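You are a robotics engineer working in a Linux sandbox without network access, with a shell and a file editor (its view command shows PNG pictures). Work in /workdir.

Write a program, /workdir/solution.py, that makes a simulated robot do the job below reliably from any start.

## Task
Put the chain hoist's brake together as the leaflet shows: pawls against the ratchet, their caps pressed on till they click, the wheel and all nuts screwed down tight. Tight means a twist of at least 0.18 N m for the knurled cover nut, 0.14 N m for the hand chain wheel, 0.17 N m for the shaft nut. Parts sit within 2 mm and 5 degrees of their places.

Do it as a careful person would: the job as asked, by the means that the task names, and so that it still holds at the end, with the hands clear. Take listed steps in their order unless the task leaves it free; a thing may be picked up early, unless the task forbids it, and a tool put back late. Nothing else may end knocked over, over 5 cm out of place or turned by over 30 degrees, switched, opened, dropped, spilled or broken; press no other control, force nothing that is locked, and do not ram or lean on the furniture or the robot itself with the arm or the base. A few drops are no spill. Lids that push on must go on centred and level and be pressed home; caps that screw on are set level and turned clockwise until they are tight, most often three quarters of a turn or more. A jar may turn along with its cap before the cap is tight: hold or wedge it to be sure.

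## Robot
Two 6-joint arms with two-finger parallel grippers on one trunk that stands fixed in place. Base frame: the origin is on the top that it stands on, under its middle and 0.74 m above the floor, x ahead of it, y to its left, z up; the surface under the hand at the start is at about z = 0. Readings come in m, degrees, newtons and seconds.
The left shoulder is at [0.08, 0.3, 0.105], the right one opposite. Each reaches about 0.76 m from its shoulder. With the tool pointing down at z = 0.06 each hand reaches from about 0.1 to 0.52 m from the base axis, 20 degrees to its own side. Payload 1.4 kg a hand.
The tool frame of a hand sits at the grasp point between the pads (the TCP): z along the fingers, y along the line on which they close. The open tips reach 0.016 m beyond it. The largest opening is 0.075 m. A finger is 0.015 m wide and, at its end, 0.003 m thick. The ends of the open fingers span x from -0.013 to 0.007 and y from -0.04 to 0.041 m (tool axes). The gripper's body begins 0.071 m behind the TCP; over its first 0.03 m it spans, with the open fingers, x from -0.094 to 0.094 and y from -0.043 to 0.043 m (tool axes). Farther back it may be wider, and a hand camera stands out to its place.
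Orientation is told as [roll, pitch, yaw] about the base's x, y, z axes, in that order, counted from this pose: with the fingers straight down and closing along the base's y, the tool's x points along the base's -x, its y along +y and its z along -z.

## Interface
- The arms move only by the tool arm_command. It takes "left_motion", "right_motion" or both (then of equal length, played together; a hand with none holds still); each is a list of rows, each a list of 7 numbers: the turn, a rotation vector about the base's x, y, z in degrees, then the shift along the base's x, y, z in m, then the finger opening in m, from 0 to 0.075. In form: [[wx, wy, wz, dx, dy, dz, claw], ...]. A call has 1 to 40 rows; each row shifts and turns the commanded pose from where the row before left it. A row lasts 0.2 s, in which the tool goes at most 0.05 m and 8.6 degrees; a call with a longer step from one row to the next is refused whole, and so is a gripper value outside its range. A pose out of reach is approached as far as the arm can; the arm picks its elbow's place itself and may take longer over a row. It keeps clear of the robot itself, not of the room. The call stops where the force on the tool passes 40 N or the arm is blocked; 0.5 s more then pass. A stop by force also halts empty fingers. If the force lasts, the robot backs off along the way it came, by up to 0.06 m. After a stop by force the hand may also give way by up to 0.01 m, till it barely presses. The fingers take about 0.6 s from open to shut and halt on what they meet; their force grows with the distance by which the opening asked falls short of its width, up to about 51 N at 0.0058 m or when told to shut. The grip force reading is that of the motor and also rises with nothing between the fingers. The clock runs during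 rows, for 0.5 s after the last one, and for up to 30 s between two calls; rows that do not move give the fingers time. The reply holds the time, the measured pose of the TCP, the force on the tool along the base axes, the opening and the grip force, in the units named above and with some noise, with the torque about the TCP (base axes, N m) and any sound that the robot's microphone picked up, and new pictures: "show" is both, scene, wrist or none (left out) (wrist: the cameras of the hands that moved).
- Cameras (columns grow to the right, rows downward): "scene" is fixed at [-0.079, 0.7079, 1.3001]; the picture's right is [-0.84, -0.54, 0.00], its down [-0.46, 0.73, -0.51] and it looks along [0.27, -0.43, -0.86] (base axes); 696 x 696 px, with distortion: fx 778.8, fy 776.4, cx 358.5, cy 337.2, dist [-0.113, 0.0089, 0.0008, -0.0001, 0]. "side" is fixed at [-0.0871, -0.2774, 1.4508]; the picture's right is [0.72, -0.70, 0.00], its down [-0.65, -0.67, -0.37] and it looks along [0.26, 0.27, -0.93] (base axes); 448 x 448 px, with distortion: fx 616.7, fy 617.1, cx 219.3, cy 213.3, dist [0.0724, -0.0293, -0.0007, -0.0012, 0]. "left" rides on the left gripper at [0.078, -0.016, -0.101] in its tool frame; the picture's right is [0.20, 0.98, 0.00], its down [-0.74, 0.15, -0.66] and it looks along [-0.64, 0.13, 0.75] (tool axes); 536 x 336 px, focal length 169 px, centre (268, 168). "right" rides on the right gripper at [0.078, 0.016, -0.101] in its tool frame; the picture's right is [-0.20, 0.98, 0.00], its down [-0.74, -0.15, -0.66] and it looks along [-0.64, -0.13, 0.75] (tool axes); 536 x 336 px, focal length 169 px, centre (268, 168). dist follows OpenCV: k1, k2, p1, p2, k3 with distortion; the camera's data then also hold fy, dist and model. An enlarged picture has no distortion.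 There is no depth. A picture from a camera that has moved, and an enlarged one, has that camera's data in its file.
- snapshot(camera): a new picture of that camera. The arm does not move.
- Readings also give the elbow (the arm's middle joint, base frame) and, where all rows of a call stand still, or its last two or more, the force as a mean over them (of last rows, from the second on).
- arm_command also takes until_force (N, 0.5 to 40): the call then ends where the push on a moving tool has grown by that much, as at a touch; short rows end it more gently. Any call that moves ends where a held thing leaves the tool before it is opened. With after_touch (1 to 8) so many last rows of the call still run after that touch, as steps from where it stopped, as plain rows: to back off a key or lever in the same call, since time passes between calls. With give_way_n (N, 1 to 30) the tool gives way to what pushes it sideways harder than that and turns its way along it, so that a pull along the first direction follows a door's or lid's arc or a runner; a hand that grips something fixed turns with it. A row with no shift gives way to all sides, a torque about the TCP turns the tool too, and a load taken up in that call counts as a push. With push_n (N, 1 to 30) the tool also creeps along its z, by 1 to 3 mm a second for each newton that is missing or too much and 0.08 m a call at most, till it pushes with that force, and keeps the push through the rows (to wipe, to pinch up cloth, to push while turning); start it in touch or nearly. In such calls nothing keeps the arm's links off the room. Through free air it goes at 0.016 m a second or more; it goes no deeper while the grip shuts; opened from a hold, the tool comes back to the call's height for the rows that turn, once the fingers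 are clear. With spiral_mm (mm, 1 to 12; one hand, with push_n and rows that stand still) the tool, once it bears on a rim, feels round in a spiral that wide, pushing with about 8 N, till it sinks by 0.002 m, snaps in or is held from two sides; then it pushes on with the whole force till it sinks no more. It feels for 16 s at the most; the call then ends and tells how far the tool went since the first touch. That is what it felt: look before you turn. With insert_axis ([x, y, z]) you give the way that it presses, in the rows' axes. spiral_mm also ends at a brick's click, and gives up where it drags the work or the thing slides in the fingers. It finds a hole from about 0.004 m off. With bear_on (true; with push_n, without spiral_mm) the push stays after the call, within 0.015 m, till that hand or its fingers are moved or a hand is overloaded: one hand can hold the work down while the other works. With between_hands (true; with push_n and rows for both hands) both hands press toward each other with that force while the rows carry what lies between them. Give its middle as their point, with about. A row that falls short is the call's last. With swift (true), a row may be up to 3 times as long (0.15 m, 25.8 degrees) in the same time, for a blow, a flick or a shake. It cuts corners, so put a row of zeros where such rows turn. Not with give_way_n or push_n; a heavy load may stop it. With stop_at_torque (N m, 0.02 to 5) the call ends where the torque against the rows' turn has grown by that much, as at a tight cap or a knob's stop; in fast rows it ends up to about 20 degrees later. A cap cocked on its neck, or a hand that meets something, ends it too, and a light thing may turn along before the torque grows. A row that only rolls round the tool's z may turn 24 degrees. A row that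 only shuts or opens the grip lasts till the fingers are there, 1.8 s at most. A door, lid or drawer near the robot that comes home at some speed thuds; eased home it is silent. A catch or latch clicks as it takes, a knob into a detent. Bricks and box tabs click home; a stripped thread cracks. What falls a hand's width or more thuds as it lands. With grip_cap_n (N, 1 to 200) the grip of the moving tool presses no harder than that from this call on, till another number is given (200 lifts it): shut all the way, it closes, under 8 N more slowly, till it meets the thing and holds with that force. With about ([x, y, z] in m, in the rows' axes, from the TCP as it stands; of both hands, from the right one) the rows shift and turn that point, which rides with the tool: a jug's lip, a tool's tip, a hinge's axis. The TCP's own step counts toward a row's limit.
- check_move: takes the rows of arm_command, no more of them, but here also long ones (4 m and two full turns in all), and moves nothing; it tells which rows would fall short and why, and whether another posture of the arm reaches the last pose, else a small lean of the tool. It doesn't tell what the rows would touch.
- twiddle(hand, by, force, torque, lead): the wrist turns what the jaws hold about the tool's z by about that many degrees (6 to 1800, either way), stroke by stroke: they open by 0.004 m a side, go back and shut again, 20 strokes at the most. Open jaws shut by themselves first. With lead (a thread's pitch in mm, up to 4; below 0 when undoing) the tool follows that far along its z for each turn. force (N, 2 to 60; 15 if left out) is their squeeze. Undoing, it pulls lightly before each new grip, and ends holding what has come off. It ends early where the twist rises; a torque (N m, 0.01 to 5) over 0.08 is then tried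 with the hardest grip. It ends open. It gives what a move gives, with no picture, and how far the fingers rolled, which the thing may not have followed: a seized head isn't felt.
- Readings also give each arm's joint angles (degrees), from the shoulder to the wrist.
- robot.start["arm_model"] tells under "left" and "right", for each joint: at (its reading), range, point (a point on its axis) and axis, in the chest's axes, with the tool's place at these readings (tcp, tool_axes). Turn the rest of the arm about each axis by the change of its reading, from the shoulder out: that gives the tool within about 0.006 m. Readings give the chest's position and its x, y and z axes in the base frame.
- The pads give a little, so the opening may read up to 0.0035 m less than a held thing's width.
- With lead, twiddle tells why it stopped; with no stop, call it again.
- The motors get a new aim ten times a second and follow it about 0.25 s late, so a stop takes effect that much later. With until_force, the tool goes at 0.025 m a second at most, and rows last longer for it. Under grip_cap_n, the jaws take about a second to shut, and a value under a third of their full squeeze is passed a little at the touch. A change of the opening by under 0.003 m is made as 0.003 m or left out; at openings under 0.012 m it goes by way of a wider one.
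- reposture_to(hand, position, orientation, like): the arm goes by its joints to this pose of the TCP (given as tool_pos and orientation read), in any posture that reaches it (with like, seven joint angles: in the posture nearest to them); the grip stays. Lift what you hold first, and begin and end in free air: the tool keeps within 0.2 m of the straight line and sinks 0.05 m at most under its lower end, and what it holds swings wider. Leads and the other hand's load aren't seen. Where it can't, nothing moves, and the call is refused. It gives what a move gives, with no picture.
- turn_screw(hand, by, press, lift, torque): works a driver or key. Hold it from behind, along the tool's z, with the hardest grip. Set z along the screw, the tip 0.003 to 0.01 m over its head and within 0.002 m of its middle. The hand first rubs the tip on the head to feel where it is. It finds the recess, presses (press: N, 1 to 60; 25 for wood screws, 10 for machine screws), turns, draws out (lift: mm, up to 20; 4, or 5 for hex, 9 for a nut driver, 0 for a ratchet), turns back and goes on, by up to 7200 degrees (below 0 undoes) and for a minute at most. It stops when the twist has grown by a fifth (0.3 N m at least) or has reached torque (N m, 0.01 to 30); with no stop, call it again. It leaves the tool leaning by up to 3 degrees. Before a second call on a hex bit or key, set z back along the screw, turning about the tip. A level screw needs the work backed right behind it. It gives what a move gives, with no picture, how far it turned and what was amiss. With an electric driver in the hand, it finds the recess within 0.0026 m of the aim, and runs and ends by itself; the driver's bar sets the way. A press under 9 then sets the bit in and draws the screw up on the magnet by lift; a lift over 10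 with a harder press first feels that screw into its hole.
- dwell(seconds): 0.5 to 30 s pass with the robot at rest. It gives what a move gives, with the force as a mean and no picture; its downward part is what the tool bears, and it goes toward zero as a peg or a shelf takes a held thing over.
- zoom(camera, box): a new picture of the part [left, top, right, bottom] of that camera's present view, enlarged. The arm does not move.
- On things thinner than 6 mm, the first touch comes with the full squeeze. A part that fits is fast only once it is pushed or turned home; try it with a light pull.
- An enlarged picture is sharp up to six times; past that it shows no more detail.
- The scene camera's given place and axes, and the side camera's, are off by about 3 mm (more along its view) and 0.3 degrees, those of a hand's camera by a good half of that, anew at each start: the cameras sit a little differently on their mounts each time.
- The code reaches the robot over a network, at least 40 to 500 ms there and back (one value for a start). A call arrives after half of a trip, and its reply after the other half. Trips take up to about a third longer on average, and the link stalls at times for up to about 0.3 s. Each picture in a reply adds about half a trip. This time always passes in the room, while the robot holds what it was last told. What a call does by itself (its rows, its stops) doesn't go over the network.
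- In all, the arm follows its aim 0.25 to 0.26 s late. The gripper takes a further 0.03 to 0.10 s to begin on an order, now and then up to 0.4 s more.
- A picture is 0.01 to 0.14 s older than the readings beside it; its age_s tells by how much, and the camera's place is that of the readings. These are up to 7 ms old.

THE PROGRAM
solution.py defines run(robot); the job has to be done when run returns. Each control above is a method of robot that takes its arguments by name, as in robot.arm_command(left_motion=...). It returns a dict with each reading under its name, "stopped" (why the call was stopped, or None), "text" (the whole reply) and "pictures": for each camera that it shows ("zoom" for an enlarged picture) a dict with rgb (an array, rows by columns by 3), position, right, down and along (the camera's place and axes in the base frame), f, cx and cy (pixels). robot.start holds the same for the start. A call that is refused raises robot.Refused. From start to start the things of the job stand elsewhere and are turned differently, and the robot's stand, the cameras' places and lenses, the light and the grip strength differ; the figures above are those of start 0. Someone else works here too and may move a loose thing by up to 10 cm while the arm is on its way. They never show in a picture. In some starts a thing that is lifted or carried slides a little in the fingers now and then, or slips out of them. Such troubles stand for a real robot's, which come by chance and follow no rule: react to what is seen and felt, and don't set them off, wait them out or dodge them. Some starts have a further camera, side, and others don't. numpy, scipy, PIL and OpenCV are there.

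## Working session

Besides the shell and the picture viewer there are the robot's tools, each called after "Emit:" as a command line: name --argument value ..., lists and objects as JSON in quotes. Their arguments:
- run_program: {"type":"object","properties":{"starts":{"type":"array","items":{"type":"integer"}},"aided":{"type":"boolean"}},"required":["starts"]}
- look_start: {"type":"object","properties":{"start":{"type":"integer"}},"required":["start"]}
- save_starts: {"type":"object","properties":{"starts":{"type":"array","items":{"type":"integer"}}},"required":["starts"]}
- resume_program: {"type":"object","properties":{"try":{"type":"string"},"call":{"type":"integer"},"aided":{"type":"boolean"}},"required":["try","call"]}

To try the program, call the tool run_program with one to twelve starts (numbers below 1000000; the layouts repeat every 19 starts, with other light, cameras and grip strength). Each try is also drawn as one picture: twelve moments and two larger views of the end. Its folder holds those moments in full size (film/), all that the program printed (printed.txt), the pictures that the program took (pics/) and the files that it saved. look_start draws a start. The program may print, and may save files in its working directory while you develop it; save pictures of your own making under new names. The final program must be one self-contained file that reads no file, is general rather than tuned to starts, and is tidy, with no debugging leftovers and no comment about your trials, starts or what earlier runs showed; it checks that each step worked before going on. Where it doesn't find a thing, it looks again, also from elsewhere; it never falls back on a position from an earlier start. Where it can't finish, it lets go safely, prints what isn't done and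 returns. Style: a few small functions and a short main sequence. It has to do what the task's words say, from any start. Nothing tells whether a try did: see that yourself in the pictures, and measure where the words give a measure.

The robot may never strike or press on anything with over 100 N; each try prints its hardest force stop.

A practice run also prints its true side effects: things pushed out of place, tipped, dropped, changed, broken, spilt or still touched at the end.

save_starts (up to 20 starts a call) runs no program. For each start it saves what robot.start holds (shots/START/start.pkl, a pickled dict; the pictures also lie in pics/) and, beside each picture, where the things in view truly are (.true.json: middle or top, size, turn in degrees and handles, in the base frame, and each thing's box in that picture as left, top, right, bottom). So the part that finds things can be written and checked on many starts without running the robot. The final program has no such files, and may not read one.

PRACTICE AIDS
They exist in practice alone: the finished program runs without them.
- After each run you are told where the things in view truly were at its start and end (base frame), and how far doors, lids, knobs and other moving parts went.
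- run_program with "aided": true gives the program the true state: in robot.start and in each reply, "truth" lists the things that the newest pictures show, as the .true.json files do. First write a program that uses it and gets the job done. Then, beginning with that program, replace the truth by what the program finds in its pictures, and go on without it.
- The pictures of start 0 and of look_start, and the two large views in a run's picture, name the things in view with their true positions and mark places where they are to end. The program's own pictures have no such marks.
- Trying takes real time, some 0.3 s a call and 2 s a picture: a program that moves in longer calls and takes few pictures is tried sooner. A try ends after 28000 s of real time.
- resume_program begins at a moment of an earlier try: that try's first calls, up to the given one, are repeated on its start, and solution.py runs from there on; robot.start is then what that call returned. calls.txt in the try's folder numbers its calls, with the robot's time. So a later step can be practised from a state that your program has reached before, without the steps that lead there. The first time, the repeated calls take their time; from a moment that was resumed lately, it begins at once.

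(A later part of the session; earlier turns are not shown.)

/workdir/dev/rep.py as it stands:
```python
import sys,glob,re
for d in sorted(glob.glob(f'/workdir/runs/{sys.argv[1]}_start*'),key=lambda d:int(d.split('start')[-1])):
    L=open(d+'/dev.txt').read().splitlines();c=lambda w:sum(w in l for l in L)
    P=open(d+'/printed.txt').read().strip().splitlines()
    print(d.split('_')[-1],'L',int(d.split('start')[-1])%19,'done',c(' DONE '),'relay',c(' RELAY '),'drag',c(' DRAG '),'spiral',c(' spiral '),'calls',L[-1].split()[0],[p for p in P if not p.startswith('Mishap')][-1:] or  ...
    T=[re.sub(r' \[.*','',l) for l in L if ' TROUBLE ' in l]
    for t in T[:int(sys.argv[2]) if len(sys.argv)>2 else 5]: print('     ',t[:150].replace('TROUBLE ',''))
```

Emit:
run_program --starts '[0,1,2,3,7,18]' --aided true

```text
start 0: the program ran to its end; ended at 729 s after 645 calls; force stops 0; side effects: none; picture: runs/036_start0/film.png
truly, at the start (base frame, m): brake hub middle [0.356, 0.449, 0.03], turned -123.0 degrees; friction disc middle [0.433, 0.403, 0.023], turned -123.0 degrees; friction disc middle [0.387, 0.331, 0.023], turned -123.0 degrees; bronze bush middle [0.313, 0.382, 0.024], turned -123.0 degrees; ratchet ring middle [0.338, 0.256, 0.024], turned -123.0 degrees; check washer middle [0.272, 0.32, 0.023], turned -123.0 degrees; pawl middle [0.218, -0.125, 0.004], turned -79.0 degrees; pawl middle [0.311, -0.098, 0.004], turned -75.0 degrees; wheel guard middle [0.45, -0.26, 0.009], turned 173.0 degrees; pawl cap middle [0.317, -0.181, 0.006], turned -78.0 degrees; knurled cover nut middle [0.382, -0.164, 0.007], turned -86.0 degrees; pawl cap middle [0.127, -0.219, 0.006], turned 119.0 degrees; knurled cover nut middle [0.279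, -0.396, 0.007], turned 31.0 degrees; hand chain wheel middle [0.499, -0.104, 0.02], turned -2.0 degrees; shaft nut middle [0.1, -0.002, 0.006], turned -113.0 degrees; brake parts rest middle [0.348, 0.354, 0.011], turned -123.0 degrees
truly, at the end (base frame, m): brake hub middle [0.36, 0.05, 0.094], turned 171.0 degrees; friction disc middle [0.361, 0.05, 0.093], turned 172.0 degrees; friction disc middle [0.36, 0.049, 0.102], turned -175.0 degrees; bronze bush middle [0.36, 0.05, 0.097], turned -180.0 degrees; ratchet ring middle [0.36, 0.05, 0.097], turned -180.0 degrees; check washer middle [0.272, 0.32, 0.023], turned -123.0 degrees; pawl middle [0.322, 0.043, 0.097], turned -88.0 degrees; pawl middle [0.399, 0.057, 0.097], turned 91.0 degrees; wheel guard middle [0.45, -0.26, 0.009], turned 173.0 degrees; pawl cap middle [0.407, 0.05, 0.107], turned -44.0 degrees; knurled cover nut middle [0.382, -0.164, 0.007], turned -86.0 degrees; pawl cap middle [0.127, -0.219, 0.006], turned 119.0 degrees; knurled cover nut middle [0.279, -0.396, 0.007], turned 31.0 degrees; hand chain wheel middle [0.499, -0.104, 0.02], turned -2.0 degrees; shaft nut middle [0.1, -0.002, 0.006], turned -113.0 degrees; chalk flask middle [0.1, -0.98, 0.051], turned -90.0 degrees
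Mishap: the pawl cap lies askew in the hand.
Mishap: the pawl cap does not click.
Mishap: the pawl cap lies askew in the hand.
Mishap: the pawl cap does not click.
Mishap: the pawl cap does not click.
Mishap: the pawl cap does not click.
Mishap: the pawl cap does not click.
Mishap: the pawl cap lies askew in the hand.
Stopped: the pawl cap could not be fitted. Not done: pawl cap, pawl cap, hand chain wheel, check washer, shaft nut, wheel guard, knurled cover nut, knurled cover nut.

start 1: the program ran to its end; ended at 746 s after 650 calls; force stops 0; side effects: hb wheel is still touched; picture: runs/036_start1/film.png
truly, at the start (base frame, m): brake hub middle [0.187, 0.467, 0.03], turned -81.0 degrees; friction disc middle [0.276, 0.485, 0.023], turned -81.0 degrees; friction disc middle [0.29, 0.4, 0.023], turned -81.0 degrees; bronze bush middle [0.201, 0.389, 0.024], turned -81.0 degrees; ratchet ring middle [0.305, 0.313, 0.024], turned -81.0 degrees; check washer middle [0.213, 0.315, 0.023], turned -81.0 degrees; pawl middle [0.215, 0.072, 0.004], turned -118.0 degrees; pawl middle [0.21, -0.046, 0.004], turned -68.0 degrees; wheel guard middle [0.57, -0.104, 0.009], turned -80.0 degrees; pawl cap middle [0.165, -0.077, 0.006], turned 2.0 degrees; knurled cover nut middle [0.276, -0.206, 0.007], turned 167.0 degrees; pawl cap middle [0.195, -0.188, 0.006], turned 109.0 degrees; knurled cover nut middle [0.366, -0.233, 0.007], turned -144.0 degrees; hand chain wheel middle [0.347, -0.082, 0.02], turned -99.0 degrees; shaft nut middle [0.23, 0.197, 0.006], turned -146.0 degrees; brake parts rest middle [0.246, 0.391, 0.011], turned -81.0 degrees
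truly, at the end (base frame, m): brake hub middle [0.36, 0.15, 0.094], turned 167.0 degrees; friction disc middle [0.36, 0.149, 0.093], turned -160.0 degrees; friction disc middle [0.36, 0.15, 0.102], turned -167.0 degrees; ratchet ring middle [0.36, 0.149, 0.097], turned -65.0 degrees; check washer middle [0.213, 0.315, 0.023], turned -81.0 degrees; pawl middle [0.398, 0.157, 0.097], turned 92.0 degrees; pawl middle [0.321, 0.143, 0.097], turned -89.0 degrees; wheel guard middle [0.57, -0.104, 0.009], turned -80.0 degrees; pawl cap middle [0.407, 0.15, 0.107], turned 46.0 degrees; knurled cover nut middle [0.276, -0.206, 0.007], turned 167.0 degrees; pawl cap middle [0.313, 0.15, 0.107], turned 148.0 degrees; knurled cover nut middle [0.366, -0.233, 0.007], turned -144.0 degrees; hand chain wheel middle [0.273, -0.065, 0.065], turned -92.0 degrees; shaft nut middle [0.23, 0.197, 0.006], turned -146.0 degrees; chalk flask middle [0.1, -0.88, 0.051], turned -90.0 degrees; pocket tape middle [0.1, -0.955, 0.015], turned -90.0 degrees
Mishap: the left arm is kept from its way.
Mishap: the left arm is kept from its way.
Mishap: the left arm is kept from its way.
Mishap: the left arm is kept from its way.
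Mishap: the left arm is kept from its way.
Mishap: the left arm is kept from its way.
Mishap: the left arm is kept from its way.
Mishap: the left arm is kept from its way.
Mishap: the left arm is kept from its way.
Stopped: the hand chain wheel could not be fitted. Not done: hand chain wheel, check washer, shaft nut, wheel guard, knurled cover nut, knurled cover nut.
The hands are not clear: there is no free path for the left arm.

start 2: the program ran to its end; ended at 1252 s after 791 calls; force stops 0; side effects: none; picture: runs/036_start2/film.png
truly, at the start (base frame, m): brake hub middle [0.204, 0.489, 0.03], turned -83.0 degrees; friction disc middle [0.293, 0.503, 0.023], turned -83.0 degrees; friction disc middle [0.304, 0.418, 0.023], turned -83.0 degrees; bronze bush middle [0.215, 0.41, 0.024], turned -83.0 degrees; ratchet ring middle [0.316, 0.33, 0.024], turned -83.0 degrees; check washer middle [0.224, 0.335, 0.023], turned -83.0 degrees; pawl middle [0.204, 0.047, 0.004], turned -124.0 degrees; pawl middle [0.23, -0.057, 0.004], turned -60.0 degrees; wheel guard middle [0.582, -0.061, 0.009], turned 106.0 degrees; pawl cap middle [0.21, -0.185, 0.006], turned -3.0 degrees; knurled cover nut middle [0.303, -0.204, 0.007], turned -97.0 degrees; pawl cap middle [0.196, -0.123, 0.006], turned 153.0 degrees; knurled cover nut middle [0.459, -0.119, 0.007], turned 0.0 degrees; hand chain wheel middle [0.356, -0.064, 0.02], turned -5.0 degrees; shaft nut middle [0.168, -0.015, 0.006], turned -19.0 degrees; brake parts rest middle [0.26, 0.41, 0.011], turned -83.0 degrees
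truly, at the end (base frame, m): brake hub middle [0.36, 0.15, 0.094], turned -159.0 degrees; friction disc middle [0.36, 0.15, 0.093], turned -155.0 degrees; friction disc middle [0.359, 0.15, 0.102], turned -158.0 degrees; bronze bush middle [0.36, 0.15, 0.097], turned 171.0 degrees; ratchet ring middle [0.36, 0.15, 0.097], turned -140.0 degrees; check washer middle [0.36, 0.149, 0.146], turned -180.0 degrees; pawl middle [0.322, 0.143, 0.097], turned -89.0 degrees; pawl middle [0.399, 0.157, 0.097], turned 92.0 degrees; wheel guard middle [0.585, -0.06, 0.009], turned 106.0 degrees; pawl cap middle [0.313, 0.15, 0.107], turned 31.0 degrees; knurled cover nut middle [0.303, -0.204, 0.007], turned -97.0 degrees; pawl cap middle [0.407, 0.15, 0.107], turned -167.0 degrees; knurled cover nut middle [0.459, -0.119, 0.007], turned 0.0 degrees; hand chain wheel middle [0.36, 0.15, 0.123], turned 63.0 degrees; shaft nut middle [0.36, 0.15, 0.153], turned 83.0 degrees; brake parts rest middle [0.26, 0.41, 0.011], turned -83.0 degrees
Mishap: the right arm is kept from its way.
Mishap: the right arm is kept from its way.
Mishap: the right arm is kept from its way.
Mishap: the right arm is kept from its way.
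Mishap: the right arm is kept from its way.
Mishap: there is no free path for the right arm.
Mishap: there is no free path for the right arm.
Mishap: there is no free path for the right arm.
Stopped: the wheel guard could not be fitted. Not done: wheel guard, knurled cover nut, knurled cover nut.
The hands are not clear: there is no free path for the right arm.

start 3: the program ran to its end; ended at 784 s after 640 calls; force stops 0; side effects: none; picture: runs/036_start3/film.png
truly, at the start (base frame, m): brake hub middle [0.268, 0.466, 0.03], turned -101.0 degrees; friction disc middle [0.357, 0.453, 0.023], turned -101.0 degrees; friction disc middle [0.342, 0.368, 0.023], turned -101.0 degrees; bronze bush middle [0.254, 0.388, 0.024], turned -101.0 degrees; ratchet ring middle [0.325, 0.281, 0.024], turned -101.0 degrees; check washer middle [0.24, 0.314, 0.023], turned -101.0 degrees; pawl middle [0.147, -0.037, 0.004], turned -86.0 degrees; pawl middle [0.082, -0.034, 0.004], turned -80.0 degrees; wheel guard middle [0.196, -0.353, 0.009], turned 74.0 degrees; pawl cap middle [0.029, -0.094, 0.006], turned 60.0 degrees; knurled cover nut middle [0.194, -0.219, 0.007], turned -106.0 degrees; pawl cap middle [-0.007, -0.181, 0.006], turned -177.0 degrees; knurled cover nut middle [0.367, -0.226, 0.007], turned 18.0 degrees; hand chain wheel middle [0.368, -0.072, 0.02], turned 166.0 degrees; shaft nut middle [0.152, 0.034, 0.006], turned 126.0 degrees; brake parts rest middle [0.297, 0.374, 0.011], turned -101.0 degrees
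truly, at the end (base frame, m): brake hub middle [0.31, 0.1, 0.094], turned -179.0 degrees; friction disc middle [0.31, 0.099, 0.093], turned -175.0 degrees; friction disc middle [0.31, 0.1, 0.102], turned -171.0 degrees; bronze bush middle [0.31, 0.099, 0.097], turned 159.0 degrees; ratchet ring middle [0.31, 0.099, 0.097], turned -177.0 degrees; check washer middle [0.24, 0.314, 0.023], turned -101.0 degrees; pawl middle [0.349, 0.107, 0.097], turned 91.0 degrees; pawl middle [0.272, 0.093, 0.097], turned -88.0 degrees; wheel guard middle [0.196, -0.353, 0.009], turned 74.0 degrees; pawl cap middle [0.357, 0.1, 0.107], turned -35.0 degrees; knurled cover nut middle [0.194, -0.219, 0.007], turned -106.0 degrees; pawl cap middle [-0.007, -0.181, 0.006], turned -177.0 degrees; knurled cover nut middle [0.367, -0.226, 0.007], turned 18.0 degrees; hand chain wheel middle [0.368, -0.072, 0.02], turned 166.0 degrees; shaft nut middle [0.152, 0.034, 0.006], turned 126.0 degrees; chalk flask middle [0.05, -0.93, 0.051], turned -90.0 degrees
Mishap: the pawl cap lies askew in the hand.
Mishap: the pawl cap does not click.
Mishap: the pawl cap does not click.
Mishap: the pawl cap does not click.
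Mishap: the pawl cap does not click.
Mishap: the pawl cap does not click.
Mishap: the pawl cap does not click.
Mishap: the pawl cap does not click.
Stopped: the pawl cap could not be fitted. Not done: pawl cap, pawl cap, hand chain wheel, check washer, shaft nut, wheel guard, knurled cover nut, knurled cover nut.

start 7: the program ran to its end; ended at 1479 s after 1037 calls; force stops 0; side effects: none; picture: runs/036_start7/film.png
truly, at the start (base frame, m): brake hub middle [0.174, 0.207, 0.03], turned -94.0 degrees; friction disc middle [0.264, 0.204, 0.023], turned -94.0 degrees; friction disc middle [0.258, 0.118, 0.023], turned -94.0 degrees; bronze bush middle [0.169, 0.127, 0.024], turned -94.0 degrees; ratchet ring middle [0.252, 0.029, 0.024], turned -94.0 degrees; check washer middle [0.164, 0.052, 0.023], turned -94.0 degrees; pawl middle [0.266, -0.306, 0.004], turned -73.0 degrees; pawl middle [0.356, -0.318, 0.004], turned -59.0 degrees; wheel guard middle [0.518, -0.543, 0.009], turned -135.0 degrees; pawl cap middle [0.235, -0.369, 0.006], turned -98.0 degrees; knurled cover nut middle [0.347, -0.536, 0.007], turned 175.0 degrees; pawl cap middle [0.288, -0.584, 0.006], turned -31.0 degrees; knurled cover nut middle [0.373, -0.427, 0.007], turned 75.0 degrees; hand chain wheel middle [0.515, -0.339, 0.02], turned 79.0 degrees; shaft nut middle [0.154, -0.302, 0.006], turned 66.0 degrees; brake parts rest middle [0.213, 0.119, 0.011], turned -94.0 degrees
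truly, at the end (base frame, m): friction disc middle [0.36, -0.149, 0.102], turned -147.0 degrees; check washer middle [0.36, -0.15, 0.146], turned -140.0 degrees; pawl middle [0.322, -0.157, 0.097], turned -87.0 degrees; wheel guard middle [0.361, -0.149, 0.156], turned -90.0 degrees; pawl cap middle [0.313, -0.15, 0.107], turned -6.0 degrees; knurled cover nut middle [0.36, -0.08, 0.171], turned -63.0 degrees; knurled cover nut middle [0.36, -0.22, 0.171], turned 167.0 degrees; hand chain wheel middle [0.36, -0.15, 0.123], turned 179.0 degrees; shaft nut middle [0.36, -0.15, 0.153], turned 82.0 degrees; packing block middle [0.24, 0.915, 0.018], turned -90.0 degrees
Mishap: the right arm was stopped on its way: stopped in row 18 (right hand): the arm was blocked (arm near the robot's body); the commanded pose is now the measured one.

start 18: the program ran to its end; ended at 1725 s after 1057 calls; force stops 0; side effects: none; picture: runs/036_start18/film.png
truly, at the start (base frame, m): brake hub middle [0.522, 0.569, 0.03], turned -162.0 degrees; friction disc middle [0.553, 0.485, 0.023], turned -162.0 degrees; friction disc middle [0.471, 0.458, 0.023], turned -162.0 degrees; bronze bush middle [0.446, 0.544, 0.024], turned -162.0 degrees; ratchet ring middle [0.387, 0.43, 0.024], turned -162.0 degrees; check washer middle [0.375, 0.521, 0.023], turned -162.0 degrees; pawl middle [0.2, 0.244, 0.004], turned -126.0 degrees; pawl middle [0.114, 0.187, 0.004], turned -113.0 degrees; wheel guard middle [0.18, -0.148, 0.009], turned -132.0 degrees; pawl cap middle [0.07, 0.074, 0.006], turned 98.0 degrees; knurled cover nut middle [0.207, -0.008, 0.007], turned 129.0 degrees; pawl cap middle [0.002, -0.08, 0.006], turned -55.0 degrees; knurled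 cover nut middle [0.116, -0.017, 0.007], turned -155.0 degrees; hand chain wheel middle [0.384, 0.008, 0.02], turned -65.0 degrees; shaft nut middle [0.277, 0.368, 0.006], turned -90.0 degrees; brake parts rest middle [0.455, 0.5, 0.011], turned -162.0 degrees
truly, at the end (base frame, m): brake hub middle [0.361, 0.205, 0.094], turned 154.0 degrees; friction disc middle [0.361, 0.204, 0.102], turned 155.0 degrees; friction disc middle [0.361, 0.204, 0.093], turned 145.0 degrees; bronze bush middle [0.361, 0.204, 0.097], turned 145.0 degrees; ratchet ring middle [0.361, 0.205, 0.097], turned 175.0 degrees; check washer middle [0.361, 0.205, 0.146], turned 144.0 degrees; pawl middle [0.393, 0.183, 0.097], turned 47.0 degrees; pawl middle [0.329, 0.227, 0.097], turned -133.0 degrees; wheel guard middle [0.361, 0.204, 0.156], turned 45.0 degrees; pawl cap middle [0.394, 0.172, 0.107], turned -139.0 degrees; knurled cover nut middle [0.41, 0.255, 0.171], turned -114.0 degrees; pawl cap middle [0.327, 0.238, 0.107], turned -60.0 degrees; knurled cover nut middle [0.311, 0.156, 0.171], turned -31.0 degrees; hand chain wheel middle [0.361, 0.205, 0.123], turned 15.0 degrees; shaft nut middle [0.361, 0.205, 0.153], turned -82.0 degrees; tool holder leaflet middle [-0.255, -0.579, 0.133], turned -135.0 degrees
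Mishap: the left arm was stopped on its way: stopped in row 6 (left hand): the held thing left the tool; the commanded pose is now the measured one.
```

```bash
cd /workdir; python3 dev/rep.py 036
```

```text
start0 L 0 done 7 relay 0 drag 0 spiral 2 calls 639 ['Stopped: the pawl cap could not be fitted. Not done: pawl cap, pawl cap, hand chain wheel, check washer, shaft nut, wheel guard, knurled cover nut, knurled cover nut.']
      416 492.2 the pawl cap lies askew in the hand pawl cap
      452 536.3 the pawl cap does not click pawl cap
      482 562.3 the pawl cap lies askew in the hand pawl cap
      517 596.5 the pawl cap does not click pawl cap
      551 629.5 the pawl cap does not click pawl cap
start1 L 1 done 11 relay 1 drag 7 spiral 3 calls 646 ['The hands are not clear: there is no free path for the left arm.']
      297 365.1 the left arm is kept from its way pawl
      522 602.9 the left arm is kept from its way hand chain wheel
      527 610.0 the left arm is kept from its way hand chain wheel
      548 630.8 the left arm is kept from its way hand chain wheel
      553 637.9 the left arm is kept from its way hand chain wheel
start2 L 2 done 14 relay 1 drag 8 spiral 4 calls 787 ['The hands are not clear: there is no free path for the right arm.']
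      693 1116.9 the right arm is kept from its way wheel guard
      711 1142.9 the right arm is kept from its way wheel guard
      727 1165.4 the right arm is kept from its way wheel guard
      745 1192.3 the right arm is kept from its way wheel guard
      763 1219.3 the right arm is kept from its way wheel guard
start3 L 3 done 7 relay 1 drag 0 spiral 2 calls 635 ['Stopped: the pawl cap could not be fitted. Not done: pawl cap, pawl cap, hand chain wheel, check washer, shaft nut, wheel guard, knurled cover nut, knurled cover nut.']
      417 533.8 the pawl cap lies askew in the hand pawl cap
      449 577.7 the pawl cap does not click pawl cap
      479 608.5 the pawl cap does not click pawl cap
      511 642.2 the pawl cap does not click pawl cap
      543 675.6 the pawl cap does not click pawl cap
start7 L 7 done 17 relay 2 drag 0 spiral 2 calls 1036 
      611 692.3 the right arm was stopped on its way: stopped in row 18 (right hand): the arm was blocked (arm near the robot's body); the commanded
start18 L 18 done 17 relay 1 drag 1 spiral 1 calls 1056 
      294 372.3 the left arm was stopped on its way: stopped in row 6 (left hand): the held thing left the tool; the commanded pose is now the measu
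```

```bash
cd /workdir; ls; wc -l src/*.py dev/core.py; ls runs | tail -12
```

```text
dev
mont.py
pics
runs
shots
solution.py
src
start0
tr.py
   123 src/a_geom.py
   228 src/b_models.py
   182 src/c_vision.py
   214 src/d_arm.py
   224 src/e_plan.py
   102 src/e_seek.py
   141 src/f_bench.py
    85 src/g_survey.py
   297 src/h_skills.py
   149 src/i_main.py
  1745 dev/core.py
  3490 total
033_start19
033_start2
033_start21
034_start13
034_start2
035_start14
036_start0
036_start1
036_start18
036_start2
036_start3
036_start7
```

```bash
cd /workdir; cat src/d_arm.py src/e_plan.py
```

```text
# ---------------------------------------------------------------- one arm

OPEN = 75
STIFFNESS = 3
BACKLASH = np.array([.16, .07, .07, .06, .08, .04])
TIP = np.array([7, 0, 16])
PAD = np.vstack([np.linspace((7, 0, -4), TIP), np.linspace(TIP, (-5, 0, 16)), np.linspace((-5, 0, 16), (-22, 0, -4))])
FINGER = np.array([(6, 15, 3), (-6, 15, 3), (6, -12, 7.6), (-29, -12, 5),
                   (7, -62, 27), (-72, -62, 20), (7, -82, 27), (-72, -82, 20)])


def hand_solids(width):
    """Corners of the two fingers and of their rail, in the tool's frame."""
    fingers = [[(x, s * (width / 2 + y), z) for x, z, thickness in FINGER for y in (0, thickness)] for s in (1, -1)]
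    rail = list(itertools.product((-96, 10), (-46, 46), (-63, -100)))
    return [np.array(corners, float) for corners in (*fingers, rail)]


class Arm:
    """Takes and gives true poses. The errors of joints, foot, camera mount and sag are learnt from pictures."""

    def __init__(self, robot, side):
        self.robot, self.side = robot, side
        self.outward = 1 if side == "left" else -1
        self.foot = shift(60, 300 * self.outward)
        self.errors = np.r_[np.zeros(6), 0, -0.8, 0, 0, 0, -1.5, np.zeros(6), 0.25, 0.3, 0]
        self.doubt = np.diag(np.square([1, .7, .7, 4, 3, 4, .4, .4, .1, 15, 10, 3,
                                        .2, .2, .2, 1.5, 1.5, 1.5, .4, .4, .3]))
        self.motors, self.lag, self.heard, self.caution = None, np.zeros(6), "", 0
        self.note(robot.start)
        self.command, self.opening = self.reading, OPEN
        self.picture = robot.start["pictures"][side]
        self.mount = inv(self.reading) @ camera_pose(self.picture)

    @property
    def neighbour(self):
        """The room that the other arm takes up when it is parked."""
        return Prism(rectangle(50, 200, 62, -485 * self.outward), 0, 420)

    @property
    def clicked(self):
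        return "snap" in self.heard or "click" in self.heard

    def note(self, reply):
        rotation = Rotation.from_euler("xyz", reply[self.side + "_orientation"], degrees=True).as_rotvec(degrees=True)
        self.reading = twist([*rotation, *1000 * np.array(reply[self.side + "_tool_pos"])]) @ DOWN
        self.take_up(solve(inv(self.foot) @ self.reading))
        self.width = 1000 * reply[self.side + "_width"]
        self.reply = reply
        self.heard += "".join(line for line in reply["text"].splitlines() if "heard" in line)

    def take_up(self, motors):
        """Keeps track of how the links trail their motors within the backlash."""
        if self.motors is not None:
            self.lag = np.clip(self.lag - (motors - self.motors), -BACKLASH, BACKLASH)
        self.motors = motors

    @staticmethod
    def slack(joints, errors):
        """By how much the joints stand off their readings."""
        upper, fore, hand = np.radians(np.moveaxis(np.cumsum(joints[..., 1:4], -1), -1, 0))
        at_wrist = np.sin(hand)
        at_elbow = np.sin(fore) + 0.3 * at_wrist
        loads = np.stack([at_elbow + 1.2 * np.sin(upper), at_elbow, at_wrist], -1)
        return errors[:6] + np.insert(loads * errors[18:], [0, 3, 3], 0, -1)

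    def frames(self, motors, errors=None):
        errors = self.errors if errors is None else errors
        foot = self.foot @ twist(errors[6:12])
        return [foot @ frame for frame in chain(motors + self.slack(motors, errors))]

    def motors_for(self, tool):
        joints = solve(inv(self.foot @ twist(self.errors[6:12])) @ tool)
        return joints - self.slack(joints - self.slack(joints, self.errors), self.errors)

    @property
    def tool(self):
        return self.frames(self.motors + self.lag)[-1]

    def camera(self, errors=None):
        errors = self.errors if errors is None else errors
        return self.frames(self.motors + self.lag, errors)[-1] @ twist(errors[12:18]) @ self.mount

    def learn(self, view, found, truth, spread):
        """Corrects the errors from the sighting of a thing whose pose is known to within the spread."""
        seen, errors = inv(view.pose) @ found.pose, self.errors
        self.doubt[9:12, 9:12] += 0.3 ** 2 * np.eye(3)
        noise = inv(found.certainty + 1e-4 * np.eye(6)) + np.diag(np.square(spread))
        for _ in range(3):
            trials = errors + np.vstack([np.zeros(len(errors)), 0.01 * np.eye(len(errors))])
            misses = np.array([untwist(inv(self.camera(trial) @ seen) @ truth) for trial in trials])
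            slopes = (misses[1:] - misses[0]).T / 0.01
            gain = self.doubt @ slopes.T @ inv(slopes @ self.doubt @ slopes.T + noise)
            errors = self.errors - gain @ (misses[0] + slopes @ (self.errors - errors))
        self.errors, self.doubt = errors, self.doubt - gain @ slopes @ self.doubt

    def find_fingers(self):
        """Corrects the camera's mount from where it sees the fingertips."""
        view = self.look(apply(self.tool, np.array([0, 0, 3.0])), 38)
        view.screens = []
        found = best_fit(finger_outlines(self.width), [view], self.tool, [.15, .15, .15, 2, 2, 2])
        if found.score > 0.5:
            self.mount = inv(found.pose) @ self.tool @ self.mount
            self.doubt[15:18, 15:18] = 0.3 ** 2 * np.eye(3)
        return found.score > 0.5

    def screens(self):
        return [ConvexHull(apply(self.tool, corners)).equations - [0, 0, 0, 1.5] for corners in hand_solids(self.width)]

    def bulk(self):
        """Rough screens for the whole arm."""
        joints = [frame[:3, 3] for frame in self.frames(self.motors)[:4]] + [apply(self.tool, np.array([-44, 0, -90.0]))]
        cube = np.array(list(itertools.product((-36, 36), repeat=3)))
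        return [ConvexHull(np.vstack([a + cube, b + cube])).equations for a, b in zip(joints, joints[1:])] + self.screens()

    def look(self, point, radius):
        """An enlarged picture of what lies around a point."""
        picture = enlarge(self.robot, self.side, View(self.picture, self.camera()), point, radius)
        return View(picture, self.camera(), self.screens())

    def aim(self):
        """The true pose that the present command stands for."""
        return self.frames(solve(inv(self.foot) @ self.command))[-1]

    def can_reach(self, poses, margin=1):
        return leeway(self.motors_for(poses)) > margin

    def is_allowed(self, pose):
        step = difference(self.command, self.foot @ chain(self.motors_for(pose))[-1]) / 6
        reply = self.robot.check_move(**{self.side + "_motion": [[*step[:3], *step[3:] / 1000, 0.03]] * 6})
        return "no clear posture" not in reply["text"]

    def run(self, path, pace=35, swing=7.5, opening=None, **options):
        """Moves along a path of joint readings, by at most pace mm and swing degrees a row."""
        path = np.vstack([solve(inv(self.foot) @ self.command), path])
        tools = chain(path)[-1]
        steps = difference(tools[:-1], tools[1:])
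        time = np.cumsum([0, *np.maximum(norm(steps[:, :3], axis=1) / swing, norm(steps[:, 3:], axis=1) / pace)])
        ticks = np.linspace(0, time[-1], int(time[-1]) + 2)
        tools = self.foot @ chain(np.column_stack([np.interp(ticks, time, joint) for joint in path.T]))[-1]
        self.command = tools[-1]
        if np.ptp(path, axis=0).max() > 10:
            self.take_up(path[int(0.85 * (len(path) - 1))])
        free = self.play(difference(tools[:-1], tools[1:]), opening, **options)
        if norm(difference(self.command, self.reading)[3:]) > 18 + 0.05 * norm(steps[:, 3:], axis=1).sum():
            self.command, self.caution = self.reading, self.caution + 6
            raise Trouble(f"the {self.side} arm is kept from its way")
        return free

    def play(self, steps, opening=None, **options):
        """Sends rows of turns and shifts, and tells whether they ran to their end."""
        self.opening = self.opening if opening is None else float(np.clip(opening, 0, OPEN))
        rows = [[*step[:3], *step[3:] / 1000, self.opening / 1000] for step in steps]
        for first in range(0, len(rows), 40):
            self.note(self.robot.arm_command(**{self.side + "_motion": rows[first:first + 40]}, **options))
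            if self.reply["stopped"]:
                self.command = self.reading
                return False
        return True

    def follow(self, poses, **options):
        motors = self.motors_for(poses)
        if leeway(motors).min() < -1.5:
            raise Trouble(f"the {self.side} arm cannot reach there")
        return self.run(motors, **options)

    def move(self, pose, **options):
        """Moves the tool along a straight line."""
        start = self.aim()
        step = difference(start, pose)
        return self.follow(np.array([moved(start, step * t) for t in np.linspace(0, 1, 9)[1:]]), **options)

    def highest(self, pose, rise):
        """The pose raised by as much of the rise as the arm can manage."""
        poses = shift(z=np.linspace(0, rise, 21)) @ pose
        return poses[max(0, np.argmin([*self.can_reach(poses), False]) - 1)]

    def jaws(self, opening, **options):
        self.play(np.zeros((1, 6)), opening, **options)

    def bear_down(self, force, seconds=0.6, **options):
        rows = np.zeros((round(seconds / 0.2), 6))
        self.play(rows, push_n=force, insert_axis=[0, 0, -1], **options)
        self.command = shift(z=0 if self.reply["stopped"] else -force / STIFFNESS) @ self.reading

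    def trim(self, gain):
        """Makes later moves take up the error that is left against the present aim."""
        self.command = moved(self.command, gain * difference(self.aim(), self.tool))

    def settle(self, pose, within=0.8):
        """Comes down to a pose in free air, each time by the same way, so that friction and backlash repeat."""
        for run_up in (1, 1.6, 2.2, 2.8):
            motors, above = self.motors_for(np.array([pose, self.highest(pose, 8)]))
            self.run(above + run_up * np.sign(above - motors) * [.5, .5, 0, 0, .7, .7], pace=12)
            self.run(motors, pace=4)
            error = norm(difference(pose, self.tool)[3:])
            self.trim(0.7 if error > 1.5 else 0.5)
            if error < within:
                return
        if error > 6:
            raise Trouble(f"the {self.side} arm does not get to where it is sent")


def enlarge(robot, camera, whole, point, radius, distortion=(0, 0)):
    """Zooms in on a point, given the camera's whole view."""
    at = shift(*point[:3])
    offset = (whole.pixels(at[:3, 3]) - whole.lens[:2, 2]) / whole.lens.diagonal()[:2]
    offset *= 1 + distortion[0] * (offset @ offset) + distortion[1] * (offset @ offset) ** 2
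    half = whole.size / 2 * np.clip(2 * radius * whole.scale(at) / whole.size[1], 1 / 6, 1)
    middle = np.clip(offset * whole.lens.diagonal()[:2] + whole.lens[:2, 2], half, whole.size - half)
    box = [int(round(side)) for side in (*middle - half, *middle + half)]
    return robot.zoom(camera=camera, box=box)["pictures"]["zoom"]


# ---------------------------------------------------------------- planning

TILTS = np.r_[-40:1:10, 5:46:5]
MARGIN = 6
FEET = (300, -300)
ROBOT = [rod(50, 0, 60, -5), rod(22, 0, 900, -55), *(rod(40, 0, 160, 60, y) for y in FEET)]
KEEP_OUT = [rod(48, 0, 93, -8), rod(42, 0, 900, -62), *(rod(52, 0, 160, 60, y) for y in FEET),
            *(Prism(hull(rectangle(33, 117, 60, y), rectangle(44, 90, 60, y)), 0, 62) for y in FEET)]


def finger_balls():
    """Balls (x, y, z, radius) that fill one finger whose pad lies at y = 0."""
    balls = []
    for z in (13.5, 10, 6, 2, -3, -8, -14, -21, -28, -36, -45, -55, -66, -77):
        front = np.interp(-z, [-15, 62, 63], [-6, -72, -72])
        radius = np.interp(-z, [-15, 12, 62], [1.5, 3.8, 13])
        count = int((6 - front - 2 * radius) / (1.5 * radius + 1.5)) + 2
        balls += [(x, radius, z, radius) for x in np.linspace(front + radius, 6.5 - radius, count)]
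    return np.array(balls)


def body_balls():
    rail = [(x, y, -86, 14) for x in np.linspace(-82, -2, 5) for y in np.linspace(-33, 33, 4)]
    guides = [(x, y, -70, 9) for x in (-88, -76) for y in (-36, -18, 0, 18, 36)]
    motor = [(-44, 0, z, 36) for z in (-125, -150, -175)]
    bracket = [(x, 0, -128 + (x + 12) * 0.15, 16) for x in np.linspace(-12, 70, 6)]
    return np.array(rail + guides + motor + bracket + [(88, y, -111, 20) for y in (-14, 14)], float)


FINGER_BALLS, BODY_BALLS = finger_balls(), body_balls()
FOREARM_BALLS = np.linspace([0, 0, 30], [FOREARM[0], 0, FOREARM[1]], 6)
WRIST_BALLS = np.array([(0, 0, -WRIST / 2), (0, 0, -WRIST), (35, 0, -WRIST)])


def hand_balls(opening):
    finger = FINGER_BALLS + [0, opening / 2, 0, 0]
    return np.vstack([finger, finger * [1, -1, 1, 1], BODY_BALLS])


def load_balls(kind, grasp):
    """Balls along the lower edges of a held part, in the tool's frame."""
    points = np.vstack([np.insert(s.rim[::3], 2, s.bottom + 2, 1) for s in kind.room])
    return np.insert(apply(inv(grasp), np.vstack([points, [0, 0, 2]])), 3, 2, 1)


def clearance(centres, radii, solids, enough=30):
    """The least gap between the solids and a set of balls, for each of many such sets."""
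    points, radii = centres.reshape(-1, 3), np.broadcast_to(radii, centres.shape[:-1]).ravel()
    gaps = np.full(len(points), float(enough))
    low, (x, y) = points[:, 2] - radii - enough, points[:, :2].T.copy()
    for solid in solids:
        near = np.flatnonzero((low < solid.top) & (np.abs(x - solid.middle[0]) < solid.radius + enough + radii))
        near = near[np.abs(y[near] - solid.middle[1]) < solid.radius + enough + radii[near]]
        gaps[near] = np.minimum(gaps[near], solid.distance(points[near]) - radii[near])
    return gaps.reshape(centres.shape[:-1]).min(-1)


def link_balls(frames):
    return np.concatenate([apply(frames[1], FOREARM_BALLS), apply(frames[2], WRIST_BALLS)], 1)


def self_clearance(arm, motors, balls):
    """By how much the arm stays out of the room that the robot keeps round itself, going by its readings."""
    frames = [arm.foot @ frame for frame in chain(motors)]
    centres = apply(frames[-1], balls[:, :3])
    off_upper_arm = apply(inv(frames[0]), centres)
    off_upper_arm[..., 2] -= off_upper_arm[..., 2].clip(-60, UPPER_ARM)
    return np.min([(norm(off_upper_arm, axis=-1) - balls[:, 3] - 36).min(-1), clearance(centres, balls[:, 3], KEEP_OUT, 40),
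                   clearance(link_balls(frames), 40, KEEP_OUT[:2], 40)], 0)


def grasp_poses(kind):
    """The tool's poses in the part's frame, by tilt and side, with the pads centred on the part at its grip level."""
    hands = turn("y", -TILTS) @ DOWN
    x, _, z = np.moveaxis(apply(hands, PAD), -1, 0)
    touching = np.where(z < z.min(1, keepdims=True) + kind.level - kind.tips, x, np.nan)
    hands = shift(-(np.nanmin(touching, 1) + np.nanmax(touching, 1)) / 2, 0, kind.tips - z.min(1)) @ hands
    return turn("z", kind.yaws) @ shift(kind.offsets) @ hands[:, None]


def awkwardness(arm, tools, rise, opening, solids):
    """A cost for going straight down from rise above to each tool pose; infinite where that cannot be done."""
    motors = arm.motors_for(tools)
    room = np.minimum(leeway(motors), leeway(arm.motors_for(shift(z=rise) @ tools)))
    cost, reached = np.full(room.shape, np.inf), room > 2
    if reached.any():
        balls = hand_balls(opening)
        centres = apply(tools[reached], balls[:, :3])
        gap = clearance(centres, balls[:, 3] + (balls[:, 2] < -5) * 1.5, [*solids, arm.neighbour], 10)
        gap = np.minimum(gap, (centres[..., 2] - balls[:, 3])[:, balls[:, 2] < -50].min(1) - 4)
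        body = self_clearance(arm, motors[reached], balls) + 8
        strain = 8 / room[reached] + np.abs(motors[reached, 4:]).sum(1) / 200 + (35 - body).clip(0) / 10
        strain += (90 - motors[reached, 2]).clip(0) / 50
        cost[reached] = np.where(np.minimum(gap, body) > 0, 4 / (gap.clip(0) + 1) + strain, np.inf)
    return cost


def picking(arm, kind, pose, solids):
    """The cost of each grasp of a lying part."""
    costs = awkwardness(arm, pose @ grasp_poses(kind), 30, min(OPEN, kind.width + 2 * MARGIN), solids)
    return costs + np.square((TILTS[:, None] - 22) / 15) + (TILTS[:, None] > 40) + np.abs(kind.offsets) / 5


@dataclass
class Carry:
    """An arm with a part, the tool's pose in the part's frame, and the pose in which the part is let go."""
    cost: float
    arm: Arm
    part: Part
    grasp: np.ndarray
    goal: np.ndarray

    @property
    def pose(self):
        return self.arm.tool @ inv(self.grasp)

    @property
    def height(self):
        return self.pose[2, 3] - self.goal[2, 3]

    @property
    def yaw(self):
        return yaw_of(inv(self.goal) @ self.pose)

    @property
    def held(self):
        return -4 < self.arm.width - self.part.kind.width < 2.5 and self.arm.opening == 0

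    def tool(self, height, yaw=0):
        """The tool's pose with the part above its goal and turned."""
        return shift(z=height) @ self.goal @ turn("z", yaw) @ self.grasp


def carries(arms, part, solids, goal, rise=30, sweep=0):
    """The ways to take a part to a goal in one grip, best first.

    The part comes down on the goal from rise above it, and can there be turned clockwise by the sweep.
    """
    kind = part.kind
    grasps = grasp_poses(kind)
    goals = goal @ turn("z", np.arange(0, 360, kind.period or 10))
    ends = shift(z=max(0, 0.5 - kind.tips)) @ goals[:, None, None] @ (grasps if kind.period else grasps[:, :1])
    found = []
    for arm in arms:
        placing = awkwardness(arm, ends, rise, kind.width + (3 if sweep else 1) * MARGIN, solids)
        placing = np.max([np.roll(placing, k, 0) for k in range(sweep // 10 + 1)], 0)
        costs = picking(arm, kind, part.pose, solids) + placing.min(0)
        for tilt, yaw in np.argwhere(np.isfinite(costs)):
            like = yaw if kind.period else 0
            end = goals[placing[:, tilt, like].argmin()] @ turn("z", kind.yaws[like] - kind.yaws[yaw])
            found.append(Carry(costs[tilt, yaw], arm, part, grasps[tilt, yaw], end))
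    return sorted(found, key=lambda carry: carry.cost)


def free_spots(kind, solids, count):
    """Poses on the table with room round a part."""
    spots = shift(*random.uniform((200, -420), (480, 420), (600, 2)).T) @ turn("z", random.uniform(0, 360, 600))
    return spots[clearance(apply(spots, kind.footprint), 0, solids, 40) > 35][:count]


def relays(arms, part, solids, goal, rise, sweep):
    """Carries to free places on the table from which the goal is easy to reach, best first."""
    found = []
    for spot in free_spots(part.kind, solids, 80):
        for onward in carries(arms, Part(part.kind, spot), solids, goal, rise, sweep)[:1]:
            for carry in carries(arms, part, solids, spot):
                carry.cost += onward.cost + norm(spot[:3, 3] - part.pose[:3, 3]) / 300
                found.append(carry)
    return sorted(found, key=lambda carry: carry.cost)


def drags(arms, part, solids):
    """Ways to draw a part over the table to where it can be gripped, best first. The fingertips stand on its top."""
    kind, found = part.kind, []
    hands = turn("z", np.arange(0, 360, 15)[:, None]) @ turn("y", -TILTS[TILTS > 0]) @ DOWN @ shift(*-TIP)
    tools = shift(*part.pose[:2, 3], part.pose[2, 3] + kind.height) @ hands.reshape(-1, 4, 4)
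    for way in np.vstack([circle(length, corners=16) for length in (50, 90)]):
        poses = shift(*np.linspace(way / 4, way, 4).T) @ part.pose
        if clearance(apply(poses, kind.footprint), 0, solids).min() > 8:
            onward = min(picking(arm, kind, poses[-1], solids).min() for arm in arms)
            for arm in arms:
                costs = onward + sum(awkwardness(arm, t, 30, 0, solids) for t in (tools, shift(*way) @ tools))
                found.append(Carry(costs.min(), arm, part, inv(part.pose) @ tools[costs.argmin()], poses[-1]))
    return sorted((carry for carry in found if np.isfinite(carry.cost)), key=lambda carry: carry.cost)


def path_gaps(arm, path, balls, solids):
    frames = arm.frames(path)
    centres = apply(frames[-1], balls[:, :3])
    return np.min([clearance(centres, balls[:, 3], solids), clearance(link_balls(frames), 52, solids),
                   (centres[..., 2] - balls[:, 3]).min(1) - 20, self_clearance(arm, path, balls) + 5 - arm.caution], 0)


def plan_path(arm, goal, balls, solids, room):
    """Joint readings that lead to the goal by a short, low way with room to spare."""
    ends, solids = np.array([arm.motors, goal]), [*solids, arm.neighbour]
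    end_gaps = path_gaps(arm, ends, balls, solids)

    def rated(knots):
        corners = [ends[0], *np.clip(knots, LOWEST + 2, HIGHEST - 2), ends[1]]
        legs = [np.linspace(a, b, int(np.abs(b - a).max() / 2.5) + 2)[1:] for a, b in zip(corners, corners[1:])]
        path = np.vstack([ends[:1], *legs])
        tools = chain(path)[-1]
        steps = norm(np.diff(tools[:, :3, 3], axis=0), axis=1) + 3 * norm(np.diff(path, axis=0), axis=1)
        travelled = np.cumsum(steps)
        wanted = np.minimum(end_gaps[0] - 1 + 0.25 * travelled, end_gaps[1] - 1 + 0.25 * (travelled[-1] - travelled))
        lack = (wanted.clip(None, room) - path_gaps(arm, path[1:], balls, solids)).clip(0)
        return steps @ (1 + tools[1:, 2, 3] / 400 + lack / 2) + 30 * lack.max(), lack.max(), knots, path[1:]

    straight = ends[0] + np.outer([0.15, 0.5, 0.85], ends[1] - ends[0])
    best = rated(straight)
    for attempt in range(400):
        if best[1] < 1 and (attempt == 0 or attempt > 70):
            break
        if attempt < 6:
            knots = straight - [0, 7 * (attempt + 1), 0, 0, 0, 0]
        else:
            knots = best[2] + random.normal(size=(3, 6)) * random.choice([2, 5, 5 + attempt / 15]) * (random.random((3, 6)) < 0.4)
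        best = min(best, rated(knots), key=lambda rating: rating[0])
    if best[1] > 10:
        raise Trouble(f"there is no free path for the {arm.side} arm")
    return best[3]
```

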